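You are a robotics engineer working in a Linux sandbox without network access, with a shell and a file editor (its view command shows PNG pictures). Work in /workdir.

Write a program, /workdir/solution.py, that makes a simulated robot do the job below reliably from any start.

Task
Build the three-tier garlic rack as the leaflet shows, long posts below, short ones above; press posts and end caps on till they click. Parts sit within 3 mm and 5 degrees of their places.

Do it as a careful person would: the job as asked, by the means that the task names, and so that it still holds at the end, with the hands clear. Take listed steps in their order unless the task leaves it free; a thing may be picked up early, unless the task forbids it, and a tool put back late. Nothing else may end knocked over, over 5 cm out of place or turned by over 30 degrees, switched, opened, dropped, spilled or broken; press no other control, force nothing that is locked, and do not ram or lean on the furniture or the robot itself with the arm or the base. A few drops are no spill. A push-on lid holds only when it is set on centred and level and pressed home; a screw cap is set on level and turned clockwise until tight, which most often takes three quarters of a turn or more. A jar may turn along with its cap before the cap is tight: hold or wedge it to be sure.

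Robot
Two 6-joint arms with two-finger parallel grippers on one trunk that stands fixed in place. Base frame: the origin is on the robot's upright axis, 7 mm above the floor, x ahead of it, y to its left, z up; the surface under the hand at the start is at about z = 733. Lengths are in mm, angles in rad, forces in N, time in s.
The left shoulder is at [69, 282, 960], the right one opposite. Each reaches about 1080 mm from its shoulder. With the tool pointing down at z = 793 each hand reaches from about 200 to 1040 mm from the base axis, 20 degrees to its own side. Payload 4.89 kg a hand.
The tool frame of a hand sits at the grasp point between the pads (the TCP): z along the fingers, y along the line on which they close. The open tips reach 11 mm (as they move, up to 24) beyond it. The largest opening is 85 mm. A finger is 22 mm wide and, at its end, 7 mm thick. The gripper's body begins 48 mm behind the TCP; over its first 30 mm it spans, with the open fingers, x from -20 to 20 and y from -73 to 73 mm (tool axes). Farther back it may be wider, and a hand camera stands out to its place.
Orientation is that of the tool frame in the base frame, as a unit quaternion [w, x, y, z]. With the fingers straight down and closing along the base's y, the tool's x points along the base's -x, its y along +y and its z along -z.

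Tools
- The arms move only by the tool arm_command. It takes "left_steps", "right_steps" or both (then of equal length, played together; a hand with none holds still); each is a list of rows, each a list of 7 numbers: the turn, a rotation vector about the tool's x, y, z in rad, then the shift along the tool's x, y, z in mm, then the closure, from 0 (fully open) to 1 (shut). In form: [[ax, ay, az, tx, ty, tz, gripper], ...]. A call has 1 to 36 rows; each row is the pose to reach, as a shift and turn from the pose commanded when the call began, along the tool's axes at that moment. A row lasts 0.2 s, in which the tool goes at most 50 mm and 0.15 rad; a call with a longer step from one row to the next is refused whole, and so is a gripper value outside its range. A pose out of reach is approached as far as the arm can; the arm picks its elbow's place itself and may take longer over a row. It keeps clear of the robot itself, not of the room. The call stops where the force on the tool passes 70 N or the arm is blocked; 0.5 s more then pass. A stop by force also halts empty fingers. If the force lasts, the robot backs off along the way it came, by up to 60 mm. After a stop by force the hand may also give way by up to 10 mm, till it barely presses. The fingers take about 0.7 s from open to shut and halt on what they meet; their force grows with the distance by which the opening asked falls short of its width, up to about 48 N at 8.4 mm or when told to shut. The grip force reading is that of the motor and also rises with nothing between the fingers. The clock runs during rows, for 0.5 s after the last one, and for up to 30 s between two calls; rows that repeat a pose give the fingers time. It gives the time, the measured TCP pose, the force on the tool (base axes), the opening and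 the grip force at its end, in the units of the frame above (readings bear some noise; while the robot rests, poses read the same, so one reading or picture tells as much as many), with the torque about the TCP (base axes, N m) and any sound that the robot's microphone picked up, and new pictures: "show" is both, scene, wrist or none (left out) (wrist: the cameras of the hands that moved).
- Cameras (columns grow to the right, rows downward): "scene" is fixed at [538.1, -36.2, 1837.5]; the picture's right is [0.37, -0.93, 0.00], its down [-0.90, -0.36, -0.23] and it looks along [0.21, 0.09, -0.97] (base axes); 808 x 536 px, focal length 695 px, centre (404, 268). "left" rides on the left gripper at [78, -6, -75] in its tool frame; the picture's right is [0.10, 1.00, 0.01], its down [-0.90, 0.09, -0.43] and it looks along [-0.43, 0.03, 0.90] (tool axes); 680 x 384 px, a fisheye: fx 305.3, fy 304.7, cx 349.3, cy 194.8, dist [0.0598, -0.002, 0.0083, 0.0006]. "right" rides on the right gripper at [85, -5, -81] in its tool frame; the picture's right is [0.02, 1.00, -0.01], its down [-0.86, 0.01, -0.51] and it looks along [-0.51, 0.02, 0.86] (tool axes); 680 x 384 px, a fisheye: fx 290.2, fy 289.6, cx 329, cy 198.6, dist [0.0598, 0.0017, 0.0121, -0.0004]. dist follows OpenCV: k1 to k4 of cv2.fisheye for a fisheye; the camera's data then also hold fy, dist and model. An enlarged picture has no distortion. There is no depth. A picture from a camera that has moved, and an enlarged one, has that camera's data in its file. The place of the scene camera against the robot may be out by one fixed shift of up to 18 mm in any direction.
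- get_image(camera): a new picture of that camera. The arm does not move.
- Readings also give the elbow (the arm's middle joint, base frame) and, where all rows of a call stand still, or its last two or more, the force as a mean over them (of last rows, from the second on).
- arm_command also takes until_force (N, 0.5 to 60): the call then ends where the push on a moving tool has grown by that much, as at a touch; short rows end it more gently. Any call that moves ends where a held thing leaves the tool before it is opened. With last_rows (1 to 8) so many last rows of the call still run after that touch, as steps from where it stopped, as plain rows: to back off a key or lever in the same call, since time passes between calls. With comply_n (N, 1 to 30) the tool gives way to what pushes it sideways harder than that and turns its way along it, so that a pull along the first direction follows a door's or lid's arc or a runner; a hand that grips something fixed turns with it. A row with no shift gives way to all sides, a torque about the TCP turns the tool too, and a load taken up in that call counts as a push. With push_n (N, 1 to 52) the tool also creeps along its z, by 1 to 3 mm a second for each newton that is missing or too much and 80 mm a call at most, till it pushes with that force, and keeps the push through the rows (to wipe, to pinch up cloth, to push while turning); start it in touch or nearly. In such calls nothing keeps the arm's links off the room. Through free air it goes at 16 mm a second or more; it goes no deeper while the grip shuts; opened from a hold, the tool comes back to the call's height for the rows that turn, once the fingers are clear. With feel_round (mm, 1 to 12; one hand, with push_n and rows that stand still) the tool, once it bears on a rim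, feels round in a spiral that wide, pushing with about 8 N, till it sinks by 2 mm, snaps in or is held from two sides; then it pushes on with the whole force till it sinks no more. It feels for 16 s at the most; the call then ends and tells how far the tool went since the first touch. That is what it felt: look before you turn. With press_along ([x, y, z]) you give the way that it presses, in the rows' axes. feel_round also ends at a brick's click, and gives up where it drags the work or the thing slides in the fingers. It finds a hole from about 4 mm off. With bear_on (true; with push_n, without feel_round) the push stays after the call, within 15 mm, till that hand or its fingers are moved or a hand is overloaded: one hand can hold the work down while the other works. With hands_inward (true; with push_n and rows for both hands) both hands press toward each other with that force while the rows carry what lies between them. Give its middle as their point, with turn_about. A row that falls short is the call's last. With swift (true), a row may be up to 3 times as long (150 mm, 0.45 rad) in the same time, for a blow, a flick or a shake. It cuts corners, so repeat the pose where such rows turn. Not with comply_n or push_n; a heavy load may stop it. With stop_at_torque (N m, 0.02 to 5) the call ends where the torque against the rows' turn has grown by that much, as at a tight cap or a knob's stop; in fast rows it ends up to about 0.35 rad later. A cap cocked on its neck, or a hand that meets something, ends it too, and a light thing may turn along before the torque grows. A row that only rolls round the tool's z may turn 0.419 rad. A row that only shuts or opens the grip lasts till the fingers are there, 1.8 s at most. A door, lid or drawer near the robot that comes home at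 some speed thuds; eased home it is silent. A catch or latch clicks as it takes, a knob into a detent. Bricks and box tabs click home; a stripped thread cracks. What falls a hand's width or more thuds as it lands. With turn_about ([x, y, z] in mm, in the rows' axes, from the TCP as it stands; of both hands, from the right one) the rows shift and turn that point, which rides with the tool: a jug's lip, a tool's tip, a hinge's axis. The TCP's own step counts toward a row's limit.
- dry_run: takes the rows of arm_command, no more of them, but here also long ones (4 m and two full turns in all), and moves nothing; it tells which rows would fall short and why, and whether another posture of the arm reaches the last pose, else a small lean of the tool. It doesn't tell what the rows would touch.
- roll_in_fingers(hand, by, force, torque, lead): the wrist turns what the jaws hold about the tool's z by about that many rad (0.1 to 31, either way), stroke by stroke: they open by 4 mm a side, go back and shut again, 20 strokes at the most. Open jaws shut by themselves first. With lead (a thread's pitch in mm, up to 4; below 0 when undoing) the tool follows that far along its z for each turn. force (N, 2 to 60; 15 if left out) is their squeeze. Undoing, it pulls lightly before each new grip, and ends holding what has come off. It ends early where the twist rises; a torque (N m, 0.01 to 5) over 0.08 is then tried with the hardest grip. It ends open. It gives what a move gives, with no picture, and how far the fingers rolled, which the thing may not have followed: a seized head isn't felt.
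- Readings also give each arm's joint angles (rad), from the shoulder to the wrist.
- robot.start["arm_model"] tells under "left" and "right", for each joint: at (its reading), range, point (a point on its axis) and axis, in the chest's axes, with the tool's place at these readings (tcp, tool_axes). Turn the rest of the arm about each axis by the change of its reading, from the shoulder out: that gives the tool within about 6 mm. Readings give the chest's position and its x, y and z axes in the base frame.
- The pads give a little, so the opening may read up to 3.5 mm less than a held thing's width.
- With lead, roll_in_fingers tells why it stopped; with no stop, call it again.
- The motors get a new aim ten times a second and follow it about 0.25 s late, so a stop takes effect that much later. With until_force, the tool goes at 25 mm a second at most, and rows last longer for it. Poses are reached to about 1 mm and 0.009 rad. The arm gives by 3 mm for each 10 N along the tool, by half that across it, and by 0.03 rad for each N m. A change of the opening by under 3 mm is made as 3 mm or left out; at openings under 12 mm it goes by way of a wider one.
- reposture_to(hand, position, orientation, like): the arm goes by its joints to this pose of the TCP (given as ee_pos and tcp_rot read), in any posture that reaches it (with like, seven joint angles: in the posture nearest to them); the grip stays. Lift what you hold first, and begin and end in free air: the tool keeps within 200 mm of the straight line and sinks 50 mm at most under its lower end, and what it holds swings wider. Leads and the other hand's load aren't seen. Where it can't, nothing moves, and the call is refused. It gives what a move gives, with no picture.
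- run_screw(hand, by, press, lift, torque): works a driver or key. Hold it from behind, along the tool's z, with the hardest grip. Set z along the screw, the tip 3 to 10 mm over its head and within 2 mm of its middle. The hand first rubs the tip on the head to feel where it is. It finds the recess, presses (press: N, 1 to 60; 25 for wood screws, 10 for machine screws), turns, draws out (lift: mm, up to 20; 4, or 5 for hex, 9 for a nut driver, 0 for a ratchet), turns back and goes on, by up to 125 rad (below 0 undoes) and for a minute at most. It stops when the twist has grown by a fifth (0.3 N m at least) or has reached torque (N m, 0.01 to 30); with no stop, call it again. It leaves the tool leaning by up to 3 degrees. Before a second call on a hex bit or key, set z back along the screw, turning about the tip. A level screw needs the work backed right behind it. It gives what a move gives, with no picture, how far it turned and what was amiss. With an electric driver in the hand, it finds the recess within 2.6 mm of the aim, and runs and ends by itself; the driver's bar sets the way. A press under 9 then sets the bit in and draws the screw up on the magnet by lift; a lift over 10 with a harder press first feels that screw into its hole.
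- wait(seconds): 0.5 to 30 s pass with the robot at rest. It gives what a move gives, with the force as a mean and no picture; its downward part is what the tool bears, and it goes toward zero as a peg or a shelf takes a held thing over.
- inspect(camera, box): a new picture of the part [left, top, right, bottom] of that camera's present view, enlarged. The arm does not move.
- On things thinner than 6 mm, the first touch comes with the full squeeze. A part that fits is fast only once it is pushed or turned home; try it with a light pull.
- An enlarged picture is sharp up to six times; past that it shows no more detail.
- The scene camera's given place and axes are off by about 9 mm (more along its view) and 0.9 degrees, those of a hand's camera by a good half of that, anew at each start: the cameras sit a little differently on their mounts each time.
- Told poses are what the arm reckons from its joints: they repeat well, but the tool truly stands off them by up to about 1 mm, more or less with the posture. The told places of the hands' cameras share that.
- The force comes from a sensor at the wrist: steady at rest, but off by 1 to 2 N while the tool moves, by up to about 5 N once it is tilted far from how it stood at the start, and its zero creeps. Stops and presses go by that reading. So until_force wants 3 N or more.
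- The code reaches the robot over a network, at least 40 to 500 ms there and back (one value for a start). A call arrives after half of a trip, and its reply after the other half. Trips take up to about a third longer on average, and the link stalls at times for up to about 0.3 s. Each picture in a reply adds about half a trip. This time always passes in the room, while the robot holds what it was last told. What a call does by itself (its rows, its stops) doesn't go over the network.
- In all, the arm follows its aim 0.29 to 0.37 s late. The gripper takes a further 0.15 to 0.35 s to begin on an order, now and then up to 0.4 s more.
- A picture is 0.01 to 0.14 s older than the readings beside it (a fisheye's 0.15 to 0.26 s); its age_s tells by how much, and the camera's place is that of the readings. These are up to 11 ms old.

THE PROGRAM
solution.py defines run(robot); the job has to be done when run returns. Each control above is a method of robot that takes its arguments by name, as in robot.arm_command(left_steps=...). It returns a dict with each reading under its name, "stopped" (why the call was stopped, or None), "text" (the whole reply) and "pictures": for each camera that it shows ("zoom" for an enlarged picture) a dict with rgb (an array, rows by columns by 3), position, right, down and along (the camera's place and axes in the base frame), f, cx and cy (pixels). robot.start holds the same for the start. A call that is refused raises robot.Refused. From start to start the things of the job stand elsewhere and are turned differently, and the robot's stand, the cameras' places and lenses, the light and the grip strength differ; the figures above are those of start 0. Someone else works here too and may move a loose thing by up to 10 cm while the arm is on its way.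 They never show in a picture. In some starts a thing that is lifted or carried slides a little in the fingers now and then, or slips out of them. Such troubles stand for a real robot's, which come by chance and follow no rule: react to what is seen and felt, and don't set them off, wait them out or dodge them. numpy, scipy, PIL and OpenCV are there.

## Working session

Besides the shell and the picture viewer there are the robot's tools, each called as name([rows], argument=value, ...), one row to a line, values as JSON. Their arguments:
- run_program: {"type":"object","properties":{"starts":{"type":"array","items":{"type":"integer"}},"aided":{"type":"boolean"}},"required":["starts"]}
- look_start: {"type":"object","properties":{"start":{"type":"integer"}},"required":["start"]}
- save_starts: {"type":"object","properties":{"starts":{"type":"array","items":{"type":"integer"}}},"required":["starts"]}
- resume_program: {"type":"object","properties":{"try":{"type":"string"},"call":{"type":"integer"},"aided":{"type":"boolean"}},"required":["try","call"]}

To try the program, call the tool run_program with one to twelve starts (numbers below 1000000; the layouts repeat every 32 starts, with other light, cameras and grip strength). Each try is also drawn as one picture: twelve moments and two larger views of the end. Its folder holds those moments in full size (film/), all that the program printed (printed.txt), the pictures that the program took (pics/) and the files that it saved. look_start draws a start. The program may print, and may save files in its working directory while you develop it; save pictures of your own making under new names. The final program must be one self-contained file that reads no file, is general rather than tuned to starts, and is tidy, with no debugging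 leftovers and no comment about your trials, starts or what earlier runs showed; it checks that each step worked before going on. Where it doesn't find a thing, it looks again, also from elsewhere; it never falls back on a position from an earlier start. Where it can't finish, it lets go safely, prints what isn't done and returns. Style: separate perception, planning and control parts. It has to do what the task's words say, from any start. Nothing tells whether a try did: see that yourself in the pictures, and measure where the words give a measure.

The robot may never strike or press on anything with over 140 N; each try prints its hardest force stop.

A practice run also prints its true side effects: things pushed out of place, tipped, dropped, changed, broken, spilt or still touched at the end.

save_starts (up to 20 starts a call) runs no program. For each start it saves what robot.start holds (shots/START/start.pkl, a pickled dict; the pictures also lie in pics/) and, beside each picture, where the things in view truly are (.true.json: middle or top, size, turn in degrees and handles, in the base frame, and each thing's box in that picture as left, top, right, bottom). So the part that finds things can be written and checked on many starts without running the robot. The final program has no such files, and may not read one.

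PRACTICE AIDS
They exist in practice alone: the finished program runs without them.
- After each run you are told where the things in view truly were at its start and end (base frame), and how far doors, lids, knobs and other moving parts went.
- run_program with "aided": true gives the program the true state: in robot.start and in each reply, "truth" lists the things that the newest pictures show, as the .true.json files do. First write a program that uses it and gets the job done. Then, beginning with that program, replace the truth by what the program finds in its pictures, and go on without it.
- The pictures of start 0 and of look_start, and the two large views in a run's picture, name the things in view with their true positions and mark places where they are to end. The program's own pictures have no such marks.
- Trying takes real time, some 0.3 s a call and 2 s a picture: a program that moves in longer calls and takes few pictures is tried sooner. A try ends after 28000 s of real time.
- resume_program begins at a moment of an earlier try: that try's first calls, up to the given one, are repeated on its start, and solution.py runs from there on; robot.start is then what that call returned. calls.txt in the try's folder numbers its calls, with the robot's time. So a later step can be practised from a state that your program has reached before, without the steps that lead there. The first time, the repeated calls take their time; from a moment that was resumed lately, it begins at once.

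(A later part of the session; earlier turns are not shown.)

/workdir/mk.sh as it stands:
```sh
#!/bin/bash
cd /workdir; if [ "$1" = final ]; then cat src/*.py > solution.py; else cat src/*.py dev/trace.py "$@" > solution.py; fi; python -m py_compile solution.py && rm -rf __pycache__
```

run_program(starts=[14,428,429,430,431,432,433,434,435,436,437,438], aided=true)

```text
start 14: the program ran to its end; ended at 680 s after 293 calls; force stops 0; side effects: none; picture: runs/026_start14/film.png
truly, at the start (base frame, mm): green basket middle [918.0, -79.0, 760.0], turned 73.0 degrees; yellow basket middle [871.0, 210.0, 760.0], turned 15.0 degrees; red basket middle [899.0, -399.0, 760.0], turned -92.0 degrees; long post middle [852.0, -195.0, 781.0], turned -44.0 degrees; long post middle [746.0, -25.0, 781.0], turned 8.0 degrees; long post middle [988.0, 57.0, 781.0], turned 21.0 degrees; long post middle [840.0, 56.0, 781.0], turned 39.0 degrees; short post middle [784.0, -179.0, 743.0], turned -156.0 degrees; short post middle [819.0, -251.0, 769.0], turned -31.0 degrees; short post middle [797.0, 86.0, 769.0], turned 19.0 degrees; short post middle [914.0, -251.0, 769.0], turned -43.0 degrees; end cap middle [793.0, 35.0, 744.0], turned -25.0 degrees; end cap middle [800.0, -12.0, 744.0], turned 167.0 degrees; end cap middle [763.0, -65.0, 744.0], turned -74.0 degrees; end cap middle [771.0, -329.0, 744.0], turned -91.0 degrees
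truly, at the end (base frame, mm): green basket middle [924.0, -78.0, 760.0], turned 73.0 degrees; yellow basket middle [925.0, -78.0, 887.0], turned -107.0 degrees; red basket middle [925.0, -78.0, 990.0], turned -107.0 degrees; long post middle [842.0, -139.0, 824.0], turned -31.0 degrees; long post middle [1005.0, -17.0, 824.0], turned 7.0 degrees; long post middle [890.0, 18.0, 824.0], turned 0.0 degrees; long post middle [957.0, -175.0, 824.0], turned 37.0 degrees; short post middle [1006.0, -17.0, 939.0], turned 58.0 degrees; short post middle [958.0, -175.0, 939.0], turned -18.0 degrees; short post middle [891.0, 18.0, 939.0], turned 18.0 degrees; short post middle [843.0, -139.0, 939.0], turned -28.0 degrees; end cap middle [892.0, 18.0, 1017.0], turned -57.0 degrees; end cap middle [1007.0, -17.0, 1017.0], turned 136.0 degrees; end cap middle [959.0, -175.0, 1017.0], turned -66.0 degrees; end cap middle [844.0, -139.0, 1017.0], turned -63.0 degrees
Looking again: the long post slipped out of the fingers.
Looking again: the fingers didn't close on the yellow basket.
The rack is built.

start 428: the program ran to its end; ended at 832 s after 279 calls; force stops 0; side effects: none; picture: runs/026_start428/film.png
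truly, at the start (base frame, mm): green basket middle [911.0, -4.0, 763.0], turned -114.0 degrees; yellow basket middle [765.0, 353.0, 763.0], turned -84.0 degrees; red basket middle [856.0, -365.0, 763.0], turned -112.0 degrees; long post middle [747.0, -155.0, 783.0], turned 32.0 degrees; long post middle [846.0, 175.0, 783.0], turned -45.0 degrees; long post middle [793.0, -190.0, 783.0], turned 49.0 degrees; long post middle [766.0, 125.0, 783.0], turned -23.0 degrees; short post middle [756.0, 186.0, 771.0], turned 14.0 degrees; short post middle [772.0, -12.0, 771.0], turned 4.0 degrees; short post middle [851.0, -159.0, 747.0], turned 126.0 degrees; short post middle [1067.0, -119.0, 747.0], turned -171.0 degrees; end cap middle [711.0, 106.0, 748.0], turned -73.0 degrees; end cap middle [694.0, 44.0, 748.0], turned -6.0 degrees; end cap middle [730.0, -4.0, 748.0], turned 7.0 degrees; end cap middle [702.0, -144.0, 748.0], turned 18.0 degrees
truly, at the end (base frame, mm): green basket middle [911.0, -4.0, 763.0], turned -114.0 degrees; yellow basket middle [912.0, -4.0, 881.0], turned -114.0 degrees; red basket middle [912.0, -4.0, 976.0], turned -114.0 degrees; long post middle [993.0, 44.0, 822.0], turned 42.0 degrees; long post middle [891.0, 89.0, 822.0], turned -39.0 degrees; long post middle [829.0, -51.0, 822.0], turned 70.0 degrees; long post middle [931.0, -96.0, 822.0], turned -47.0 degrees; short post middle [891.0, 89.0, 929.0], turned 20.0 degrees; short post middle [830.0, -51.0, 929.0], turned 10.0 degrees; short post middle [932.0, -96.0, 929.0], turned 111.0 degrees; short post middle [994.0, 44.0, 929.0], turned 132.0 degrees; end cap middle [892.0, 89.0, 1001.0], turned -111.0 degrees; end cap middle [932.0, -96.0, 1001.0], turned -30.0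 degrees; end cap middle [830.0, -51.0, 1001.0], turned 13.0 degrees; end cap middle [994.0, 44.0, 1001.0], turned 10.0 degrees
Looking again: the fingers didn't close on the short post.
Looking again: the red basket slipped out of the fingers.
The rack is built.

start 429: the program ran to its end; ended at 715 s after 273 calls; force stops 0; side effects: none; picture: runs/026_start429/film.png
truly, at the start (base frame, mm): green basket middle [975.0, -92.0, 771.0], turned -105.0 degrees; red basket middle [931.0, 336.0, 771.0], turned 114.0 degrees; yellow basket middle [824.0, -366.0, 771.0], turned 59.0 degrees; long post middle [826.0, 184.0, 794.0], turned -8.0 degrees; long post middle [955.0, -241.0, 794.0], turned 35.0 degrees; long post middle [932.0, 188.0, 794.0], turned -8.0 degrees; long post middle [886.0, -243.0, 794.0], turned -1.0 degrees; short post middle [791.0, -167.0, 780.0], turned 15.0 degrees; short post middle [844.0, -164.0, 780.0], turned 23.0 degrees; short post middle [879.0, 75.0, 780.0], turned -3.0 degrees; short post middle [813.0, 103.0, 780.0], turned -33.0 degrees; end cap middle [862.0, -22.0, 754.0], turned 19.0 degrees; end cap middle [818.0, -94.0, 754.0], turned -28.0 degrees; end cap middle [843.0, 56.0, 754.0], turned 18.0 degrees; end cap middle [761.0, -58.0, 754.0], turned -59.0 degrees
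truly, at the end (base frame, mm): green basket middle [927.0, -49.0, 771.0], turned -60.0 degrees; red basket middle [928.0, -49.0, 908.0], turned 120.0 degrees; yellow basket middle [928.0, -49.0, 1019.0], turned 120.0 degrees; long post middle [1027.0, -94.0, 840.0], turned -23.0 degrees; long post middle [914.0, -159.0, 840.0], turned 50.0 degrees; long post middle [939.0, 60.0, 840.0], turned -23.0 degrees; long post middle [826.0, -5.0, 840.0], turned 14.0 degrees; short post middle [915.0, -158.0, 964.0], turned 15.0 degrees; short post middle [1028.0, -94.0, 964.0], turned 22.0 degrees; short post middle [940.0, 60.0, 964.0], turned 27.0 degrees; short post middle [827.0, -4.0, 964.0], turned -46.0 degrees; end cap middle [828.0, -4.0, 1047.0], turned 4.0 degrees; end cap middle [916.0, -158.0, 1047.0], turned -51.0 degrees; end cap middle [941.0, 60.0, 1047.0], turned 47.0 degrees; end cap middle [1029.0, -94.0, 1047.0], turned -59.0 degrees
Looking again: the fingers didn't close on the cap.
The rack is built.

start 430: the program ran to its end; ended at 633 s after 277 calls; force stops 0; side effects: none; picture: runs/026_start430/film.png
truly, at the start (base frame, mm): green basket middle [918.0, -79.0, 760.0], turned 73.0 degrees; yellow basket middle [871.0, 210.0, 760.0], turned 15.0 degrees; red basket middle [899.0, -399.0, 760.0], turned -92.0 degrees; long post middle [852.0, -195.0, 781.0], turned -44.0 degrees; long post middle [746.0, -25.0, 781.0], turned 8.0 degrees; long post middle [988.0, 57.0, 781.0], turned 21.0 degrees; long post middle [840.0, 56.0, 781.0], turned 39.0 degrees; short post middle [784.0, -179.0, 743.0], turned -156.0 degrees; short post middle [819.0, -251.0, 769.0], turned -31.0 degrees; short post middle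 [797.0, 86.0, 769.0], turned 19.0 degrees; short post middle [914.0, -251.0, 769.0], turned -43.0 degrees; end cap middle [793.0, 35.0, 744.0], turned -25.0 degrees; end cap middle [800.0, -12.0, 744.0], turned 167.0 degrees; end cap middle [763.0, -65.0, 744.0], turned -74.0 degrees; end cap middle [771.0, -329.0, 744.0], turned -91.0 degrees
truly, at the end (base frame, mm): green basket middle [917.0, -80.0, 760.0], turned 72.0 degrees; yellow basket middle [918.0, -80.0, 887.0], turned 72.0 degrees; red basket middle [919.0, -80.0, 990.0], turned -108.0 degrees; long post middle [835.0, -140.0, 824.0], turned -32.0 degrees; long post middle [950.0, -176.0, 824.0], turned 7.0 degrees; long post middle [1000.0, -20.0, 824.0], turned 3.0 degrees; long post middle [885.0, 17.0, 824.0], turned 36.0 degrees; short post middle [1000.0, -20.0, 939.0], turned 58.0 degrees; short post middle [950.0, -177.0, 939.0], turned -19.0 degrees; short post middle [886.0, 17.0, 939.0], turned 16.0 degrees; short post middle [836.0, -140.0, 939.0], turned -46.0 degrees; end cap middle [886.0, 17.0, 1017.0], turned -58.0 degrees; end cap middle [1001.0, -20.0, 1017.0], turned 135.0 degrees; end cap middle [951.0, -177.0, 1017.0], turned -76.0 degrees; end cap middle [836.0, -140.0, 1017.0], turned -63.0 degrees
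Looking again: the cap isn't where it was.
Looking again: the cap isn't where it was.
The rack is built.

start 431: the program ran to its end; ended at 505 s after 241 calls; force stops 0; side effects: none; picture: runs/026_start431/film.png
truly, at the start (base frame, mm): green basket middle [881.0, 36.0, 770.0], turned 5.0 degrees; yellow basket middle [785.0, -299.0, 770.0], turned -148.0 degrees; red basket middle [829.0, 378.0, 770.0], turned 26.0 degrees; long post middle [695.0, 182.0, 791.0], turned 1.0 degrees; long post middle [834.0, -87.0, 791.0], turned 51.0 degrees; long post middle [726.0, -68.0, 791.0], turned -21.0 degrees; long post middle [758.0, 51.0, 791.0], turned 18.0 degrees; short post middle [713.0, 139.0, 779.0], turned 35.0 degrees; short post middle [797.0, -95.0, 779.0], turned -2.0 degrees; short post middle [878.0, -101.0, 779.0], turned -5.0 degrees; short post middle [709.0, 66.0, 779.0], turned 15.0 degrees; end cap middle [673.0, 123.0, 756.0], turned 51.0 degrees; end cap middle [660.0, 2.0, 756.0], turned -2.0 degrees; end cap middle [734.0, -16.0, 756.0], turned -26.0 degrees; end cap middle [653.0, -99.0, 756.0], turned 26.0 degrees
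truly, at the end (base frame, mm): green basket middle [886.0, 37.0, 770.0], turned 5.0 degrees; yellow basket middle [886.0, 37.0, 890.0], turned -175.0 degrees; red basket middle [887.0, 38.0, 986.0], turned 5.0 degrees; long post middle [804.0, 86.0, 830.0], turned 22.0 degrees; long post middle [814.0, -26.0, 830.0], turned 55.0 degrees; long post middle [968.0, -12.0, 830.0], turned -16.0 degrees; long post middle [957.0, 101.0, 830.0], turned 24.0 degrees; short post middle [958.0, 101.0, 938.0], turned 26.0 degrees; short post middle [968.0, -12.0, 938.0], turned 4.0 degrees; short post middle [815.0, -26.0, 938.0], turned -15.0 degrees; short post middle [804.0, 86.0, 938.0], turned 21.0 degrees; end cap middle [805.0, 86.0, 1011.0], turned 32.0 degrees; end cap middle [815.0, -26.0, 1011.0], turned 15.0 degrees; end cap middle [969.0, -11.0, 1011.0], turned 1.0 degrees; end cap middle [958.0, 101.0, 1011.0], turned 31.0 degrees
The rack is built.

start 432: the program ran to its end; ended at 538 s after 244 calls; force stops 0; side effects: none; picture: runs/026_start432/film.png
truly, at the start (base frame, mm): green basket middle [961.0, -209.0, 764.0], turned -41.0 degrees; red basket middle [915.0, 229.0, 764.0], turned 146.0 degrees; yellow basket middle [922.0, -591.0, 764.0], turned 5.0 degrees; long post middle [782.0, -225.0, 785.0], turned -23.0 degrees; long post middle [916.0, -331.0, 785.0], turned -33.0 degrees; long post middle [907.0, -385.0, 785.0], turned 22.0 degrees; long post middle [900.0, -47.0, 785.0], turned -16.0 degrees; short post middle [776.0, -305.0, 747.0], turned -95.0 degrees; short post middle [903.0, 33.0, 773.0], turned 24.0 degrees; short post middle [784.0, 41.0, 773.0], turned -11.0 degrees; short post middle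 [867.0, -12.0, 773.0], turned 26.0 degrees; end cap middle [768.0, -100.0, 748.0], turned 31.0 degrees; end cap middle [822.0, -80.0, 748.0], turned -52.0 degrees; end cap middle [777.0, -158.0, 748.0], turned 50.0 degrees; end cap middle [846.0, -378.0, 748.0], turned 66.0 degrees
truly, at the end (base frame, mm): green basket middle [926.0, -201.0, 764.0], turned -90.0 degrees; red basket middle [926.0, -200.0, 891.0], turned 90.0 degrees; yellow basket middle [927.0, -200.0, 993.0], turned 90.0 degrees; long post middle [867.0, -118.0, 827.0], turned -8.0 degrees; long post middle [865.0, -282.0, 827.0], turned -34.0 degrees; long post middle [986.0, -119.0, 827.0], turned 7.0 degrees; long post middle [985.0, -283.0, 827.0], turned -16.0 degrees; short post middle [987.0, -118.0, 942.0], turned 60.0 degrees; short post middle [986.0, -282.0, 942.0], turned -3.0 degrees; short post middle [866.0, -282.0, 942.0], turned -41.0 degrees; short post middle [867.0, -118.0, 942.0], turned 26.0 degrees; end cap middle [867.0, -282.0, 1019.0], turned 61.0 degrees; end cap middle [987.0, -118.0, 1019.0], turned -37.0 degrees; end cap middle [987.0, -282.0, 1019.0], turned 65.0 degrees; end cap middle [867.0, -118.0, 1019.0], turned 111.0 degrees
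The rack is built.

start 433: the program ran to its end; ended at 602 s after 247 calls; force stops 0; side effects: none; picture: runs/026_start433/film.png
truly, at the start (base frame, mm): green basket middle [922.0, -91.0, 770.0], turned 1.0 degrees; red basket middle [851.0, -433.0, 770.0], turned -175.0 degrees; yellow basket middle [881.0, 187.0, 770.0], turned 169.0 degrees; long post middle [722.0, 99.0, 792.0], turned 25.0 degrees; long post middle [785.0, -214.0, 792.0], turned -41.0 degrees; long post middle [745.0, -182.0, 792.0], turned 23.0 degrees; long post middle [951.0, 68.0, 792.0], turned -36.0 degrees; short post middle [791.0, 21.0, 779.0], turned -24.0 degrees; short post middle [744.0, -269.0, 779.0], turned 37.0 degrees; short post middle [766.0, -71.0, 779.0], turned 0.0 degrees; short post middle [867.0, -293.0, 753.0], turned -45.0 degrees; end cap middle [765.0, 69.0, 754.0], turned 175.0 degrees; end cap middle [756.0, -140.0, 754.0], turned 15.0 degrees; end cap middle [700.0, -164.0, 754.0], turned 140.0 degrees; end cap middle [688.0, -241.0, 754.0], turned 110.0 degrees
truly, at the end (base frame, mm): green basket middle [901.0, -149.0, 770.0], turned -90.0 degrees; red basket middle [902.0, -148.0, 899.0], turned -90.0 degrees; yellow basket middle [902.0, -148.0, 1002.0], turned 90.0 degrees; long post middle [961.0, -65.0, 834.0], turned 11.0 degrees; long post middle [841.0, -232.0, 834.0], turned -41.0 degrees; long post middle [962.0, -231.0, 834.0], turned 39.0 degrees; long post middle [840.0, -66.0, 834.0], turned -36.0 degrees; short post middle [842.0, -232.0, 950.0], turned -39.0 degrees; short post middle [840.0, -66.0, 950.0], turned 51.0 degrees; short post middle [963.0, -231.0, 950.0], turned -15.0 degrees;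 short post middle [962.0, -65.0, 950.0], turned 106.0 degrees; end cap middle [962.0, -65.0, 1029.0], turned 174.0 degrees; end cap middle [963.0, -230.0, 1029.0], turned 15.0 degrees; end cap middle [842.0, -231.0, 1029.0], turned 170.0 degrees; end cap middle [841.0, -66.0, 1029.0], turned 155.0 degrees
The rack is built.

start 434: the program ran to its end; ended at 480 s after 229 calls; force stops 0; side effects: none; picture: runs/026_start434/film.png
truly, at the start (base frame, mm): green basket middle [798.0, -74.0, 762.0], turned -87.0 degrees; yellow basket middle [854.0, -464.0, 762.0], turned 141.0 degrees; red basket middle [760.0, 241.0, 762.0], turned 95.0 degrees; long post middle [691.0, 99.0, 783.0], turned 0.0 degrees; long post middle [681.0, -305.0, 783.0], turned -31.0 degrees; long post middle [953.0, -66.0, 783.0], turned 11.0 degrees; long post middle [700.0, -182.0, 783.0], turned 38.0 degrees; short post middle [633.0, -3.0, 771.0], turned 17.0 degrees; short post middle [783.0, 102.0, 771.0], turned -29.0 degrees; short post middle [686.0, -256.0, 747.0], turned -45.0 degrees; short post middle [807.0, -265.0, 747.0], turned 95.0 degrees; end cap middle [618.0, -77.0, 748.0], turned -21.0 degrees; end cap middle [678.0, 5.0, 748.0], turned 33.0 degrees; end cap middle [666.0, -126.0, 748.0], turned -2.0 degrees; end cap middle [625.0, -175.0, 748.0], turned -38.0 degrees
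truly, at the end (base frame, mm): green basket middle [797.0, -73.0, 762.0], turned -87.0 degrees; yellow basket middle [796.0, -73.0, 881.0], turned -87.0 degrees; red basket middle [796.0, -73.0, 977.0], turned 93.0 degrees; long post middle [737.0, 1.0, 822.0], turned -12.0 degrees; long post middle [856.0, -147.0, 822.0], turned -29.0 degrees; long post middle [849.0, 6.0, 822.0], turned 14.0 degrees; long post middle [744.0, -152.0, 822.0], turned 40.0 degrees; short post middle [856.0, -147.0, 929.0], turned -10.0 degrees; short post middle [737.0, 1.0, 929.0], turned -41.0 degrees; short post middle [849.0, 6.0, 929.0], turned 108.0 degrees; short post middle [744.0, -152.0, 929.0], turned 108.0 degrees; end cap middle [736.0, 1.0, 1001.0], turned -34.0 degrees; end cap middle [848.0, 6.0, 1001.0], turned 36.0 degrees; end cap middle [856.0, -147.0, 1001.0], turned 15.0 degrees; end cap middle [744.0, -152.0, 1001.0], turned -5.0 degrees
The rack is built.

start 435: the program ran to its end; ended at 566 s after 257 calls; force stops 0; side effects: none; picture: runs/026_start435/film.png
truly, at the start (base frame, mm): green basket middle [947.0, -205.0, 764.0], turned 179.0 degrees; red basket middle [857.0, 134.0, 764.0], turned -34.0 degrees; yellow basket middle [792.0, -631.0, 764.0], turned 40.0 degrees; long post middle [819.0, -118.0, 785.0], turned -33.0 degrees; long post middle [727.0, -32.0, 785.0], turned 7.0 degrees; long post middle [788.0, -352.0, 785.0], turned -9.0 degrees; long post middle [792.0, -396.0, 785.0], turned -11.0 degrees; short post middle [849.0, -379.0, 773.0], turned 0.0 degrees; short post middle [699.0, -314.0, 773.0], turned 14.0 degrees; short post middle [812.0, 40.0, 773.0], turned -33.0 degrees; short post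 middle [801.0, -23.0, 773.0], turned 2.0 degrees; end cap middle [760.0, -152.0, 748.0], turned -44.0 degrees; end cap middle [723.0, -134.0, 748.0], turned -112.0 degrees; end cap middle [766.0, -82.0, 748.0], turned -163.0 degrees; end cap middle [768.0, -274.0, 748.0], turned 3.0 degrees
truly, at the end (base frame, mm): green basket middle [901.0, -201.0, 764.0], turned -121.0 degrees; red basket middle [902.0, -201.0, 891.0], turned -121.0 degrees; yellow basket middle [902.0, -200.0, 993.0], turned 59.0 degrees; long post middle [892.0, -99.0, 828.0], turned 7.0 degrees; long post middle [910.0, -302.0, 828.0], turned -9.0 degrees; long post middle [807.0, -240.0, 828.0], turned 48.0 degrees; short post middle [808.0, -240.0, 942.0], turned -1.0 degrees; short post middle [892.0, -99.0, 942.0], turned 28.0 degrees; short post middle [911.0, -302.0, 942.0], turned -63.0 degrees; short post middle [995.0, -161.0, 942.0], turned 2.0 degrees; end cap middle [912.0, -301.0, 1020.0], turned -30.0 degrees; end cap middle [809.0, -240.0, 1020.0], turned -113.0 degrees; end cap middle [893.0, -99.0, 1020.0], turned -150.0 degrees; end cap middle [996.0, -160.0, 1020.0], turned 17.0 degrees
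The rack is built.

start 436: the program ran to its end; ended at 587 s after 238 calls; force stops 0; side effects: none; picture: runs/026_start436/film.png
truly, at the start (base frame, mm): green basket middle [956.0, 85.0, 772.0], turned 174.0 degrees; yellow basket middle [924.0, -232.0, 772.0], turned 140.0 degrees; red basket middle [789.0, 400.0, 772.0], turned -65.0 degrees; long post middle [805.0, 212.0, 792.0], turned 19.0 degrees; long post middle [759.0, -2.0, 792.0], turned 36.0 degrees; long post middle [791.0, 71.0, 792.0], turned 3.0 degrees; long post middle [948.0, 311.0, 792.0], turned 22.0 degrees; short post middle [706.0, 154.0, 780.0], turned 8.0 degrees; short post middle [806.0, -94.0, 780.0], turned -8.0 degrees; short post middle [796.0, -45.0, 780.0], turned 14.0 degrees; short post middle [801.0, 273.0, 780.0], turned 36.0 degrees; end cap middle [716.0, 243.0, 757.0], turned -171.0 degrees; end cap middle [781.0, 105.0, 757.0], turned 99.0 degrees; end cap middle [829.0, 126.0, 757.0], turned -23.0 degrees; end cap middle [735.0, -70.0, 757.0], turned 13.0 degrees
truly, at the end (base frame, mm): green basket middle [901.0, 48.0, 772.0], turned 59.0 degrees; yellow basket middle [900.0, 48.0, 892.0], turned -121.0 degrees; red basket middle [901.0, 48.0, 989.0], turned -121.0 degrees; long post middle [812.0, 10.0, 832.0], turned 4.0 degrees; long post middle [910.0, -47.0, 832.0], turned 35.0 degrees; long post middle [891.0, 144.0, 832.0], turned 3.0 degrees; long post middle [989.0, 86.0, 832.0], turned 7.0 degrees; short post middle [989.0, 86.0, 940.0], turned 8.0 degrees; short post middle [891.0, 144.0, 940.0], turned 37.0 degrees; short post middle [910.0, -47.0, 940.0], turned -1.0 degrees; short post middle [812.0, 10.0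, 940.0], turned 51.0 degrees; end cap middle [891.0, 144.0, 1014.0], turned -142.0 degrees; end cap middle [910.0, -48.0, 1014.0], turned 83.0 degrees; end cap middle [989.0, 86.0, 1014.0], turned -84.0 degrees; end cap middle [812.0, 10.0, 1014.0], turned 13.0 degrees
The rack is built.

start 437: the program ran to its end; ended at 546 s after 248 calls; force stops 0; side effects: none; picture: runs/026_start437/film.png
truly, at the start (base frame, mm): green basket middle [890.0, -246.0, 760.0], turned -97.0 degrees; yellow basket middle [790.0, -552.0, 760.0], turned 160.0 degrees; red basket middle [823.0, 96.0, 760.0], turned -33.0 degrees; long post middle [955.0, -48.0, 782.0], turned 1.0 degrees; long post middle [775.0, -244.0, 782.0], turned -4.0 degrees; long post middle [713.0, -379.0, 782.0], turned -27.0 degrees; long post middle [867.0, -55.0, 782.0], turned -17.0 degrees; short post middle [775.0, -40.0, 769.0], turned 8.0 degrees; short post middle [1020.0, -238.0, 769.0], turned 30.0 degrees; short post middle [908.0, -399.0, 769.0], turned -42.0 degrees; short post middle [735.0, -46.0, 769.0], turned 38.0 degrees; end cap middle [814.0, -65.0, 744.0], turned 24.0 degrees; end cap middle [748.0, -122.0, 744.0], turned 26.0 degrees; end cap middle [785.0, -173.0, 744.0], turned 130.0 degrees; end cap middle [751.0, -298.0, 744.0], turned 18.0 degrees
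truly, at the end (base frame, mm): green basket middle [889.0, -245.0, 760.0], turned -97.0 degrees; yellow basket middle [889.0, -245.0, 890.0], turned -97.0 degrees; red basket middle [890.0, -245.0, 994.0], turned -97.0 degrees; long post middle [960.0, -170.0, 825.0], turned -21.0 degrees; long post middle [839.0, -155.0, 825.0], turned 3.0 degrees; long post middle [818.0, -320.0, 825.0], turned -19.0 degrees; long post middle [939.0, -336.0, 825.0], turned -40.0 degrees; short post middle [839.0, -155.0, 942.0], turned 1.0 degrees; short post middle [818.0, -320.0, 942.0], turned 9.0 degrees; short post middle [961.0, -170.0, 942.0], turned -64.0 degrees; short post middle [940.0, -336.0, 942.0], turned 16.0 degrees; end cap middle [819.0, -320.0, 1021.0], turned 46.0 degrees; end cap middle [840.0, -154.0, 1021.0], turned -41.0 degrees; end cap middle [961.0, -170.0, 1021.0], turned 153.0 degrees; end cap middle [940.0, -335.0, 1021.0], turned 41.0 degrees
The rack is built.

start 438: the program ran to its end; ended at 542 s after 227 calls; force stops 0; side effects: none; picture: runs/026_start438/film.png
truly, at the start (base frame, mm): green basket middle [897.0, -18.0, 769.0], turned 126.0 degrees; red basket middle [760.0, 332.0, 769.0], turned -56.0 degrees; yellow basket middle [964.0, -441.0, 769.0], turned 50.0 degrees; long post middle [666.0, 139.0, 789.0], turned 20.0 degrees; long post middle [716.0, 92.0, 789.0], turned 8.0 degrees; long post middle [744.0, 143.0, 789.0], turned -22.0 degrees; long post middle [762.0, -190.0, 789.0], turned 0.0 degrees; short post middle [703.0, -211.0, 777.0], turned 38.0 degrees; short post middle [866.0, 101.0, 777.0], turned 12.0 degrees; short post middle [827.0, -221.0, 777.0], turned 5.0 degrees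; short post middle [917.0, -172.0, 777.0], turned -28.0 degrees; end cap middle [819.0, 160.0, 754.0], turned -144.0 degrees; end cap middle [710.0, 1.0, 754.0], turned 173.0 degrees; end cap middle [762.0, -64.0, 754.0], turned -86.0 degrees; end cap middle [665.0, -67.0, 754.0], turned 6.0 degrees
truly, at the end (base frame, mm): green basket middle [897.0, -17.0, 769.0], turned 126.0 degrees; red basket middle [897.0, -18.0, 891.0], turned -54.0 degrees; yellow basket middle [897.0, -18.0, 988.0], turned 126.0 degrees; long post middle [804.0, 13.0, 830.0], turned 11.0 degrees; long post middle [898.0, 80.0, 830.0], turned 13.0 degrees; long post middle [896.0, -115.0, 830.0], turned -45.0 degrees; long post middle [989.0, -48.0, 830.0], turned 7.0 degrees; short post middle [896.0, -115.0, 940.0], turned 44.0 degrees; short post middle [898.0, 80.0, 940.0], turned 48.0 degrees; short post middle [804.0, 12.0, 940.0], turned 26.0 degrees; short post middle [989.0, -48.0, 940.0], turned -67.0 degrees; end cap middle [990.0, -49.0, 1014.0], turned -168.0 degrees; end cap middle [805.0, 12.0, 1014.0], turned -167.0 degrees; end cap middle [896.0, -116.0, 1014.0], turned -126.0 degrees; end cap middle [898.0, 79.0, 1014.0], turned 42.0 degrees
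The rack is built.
```

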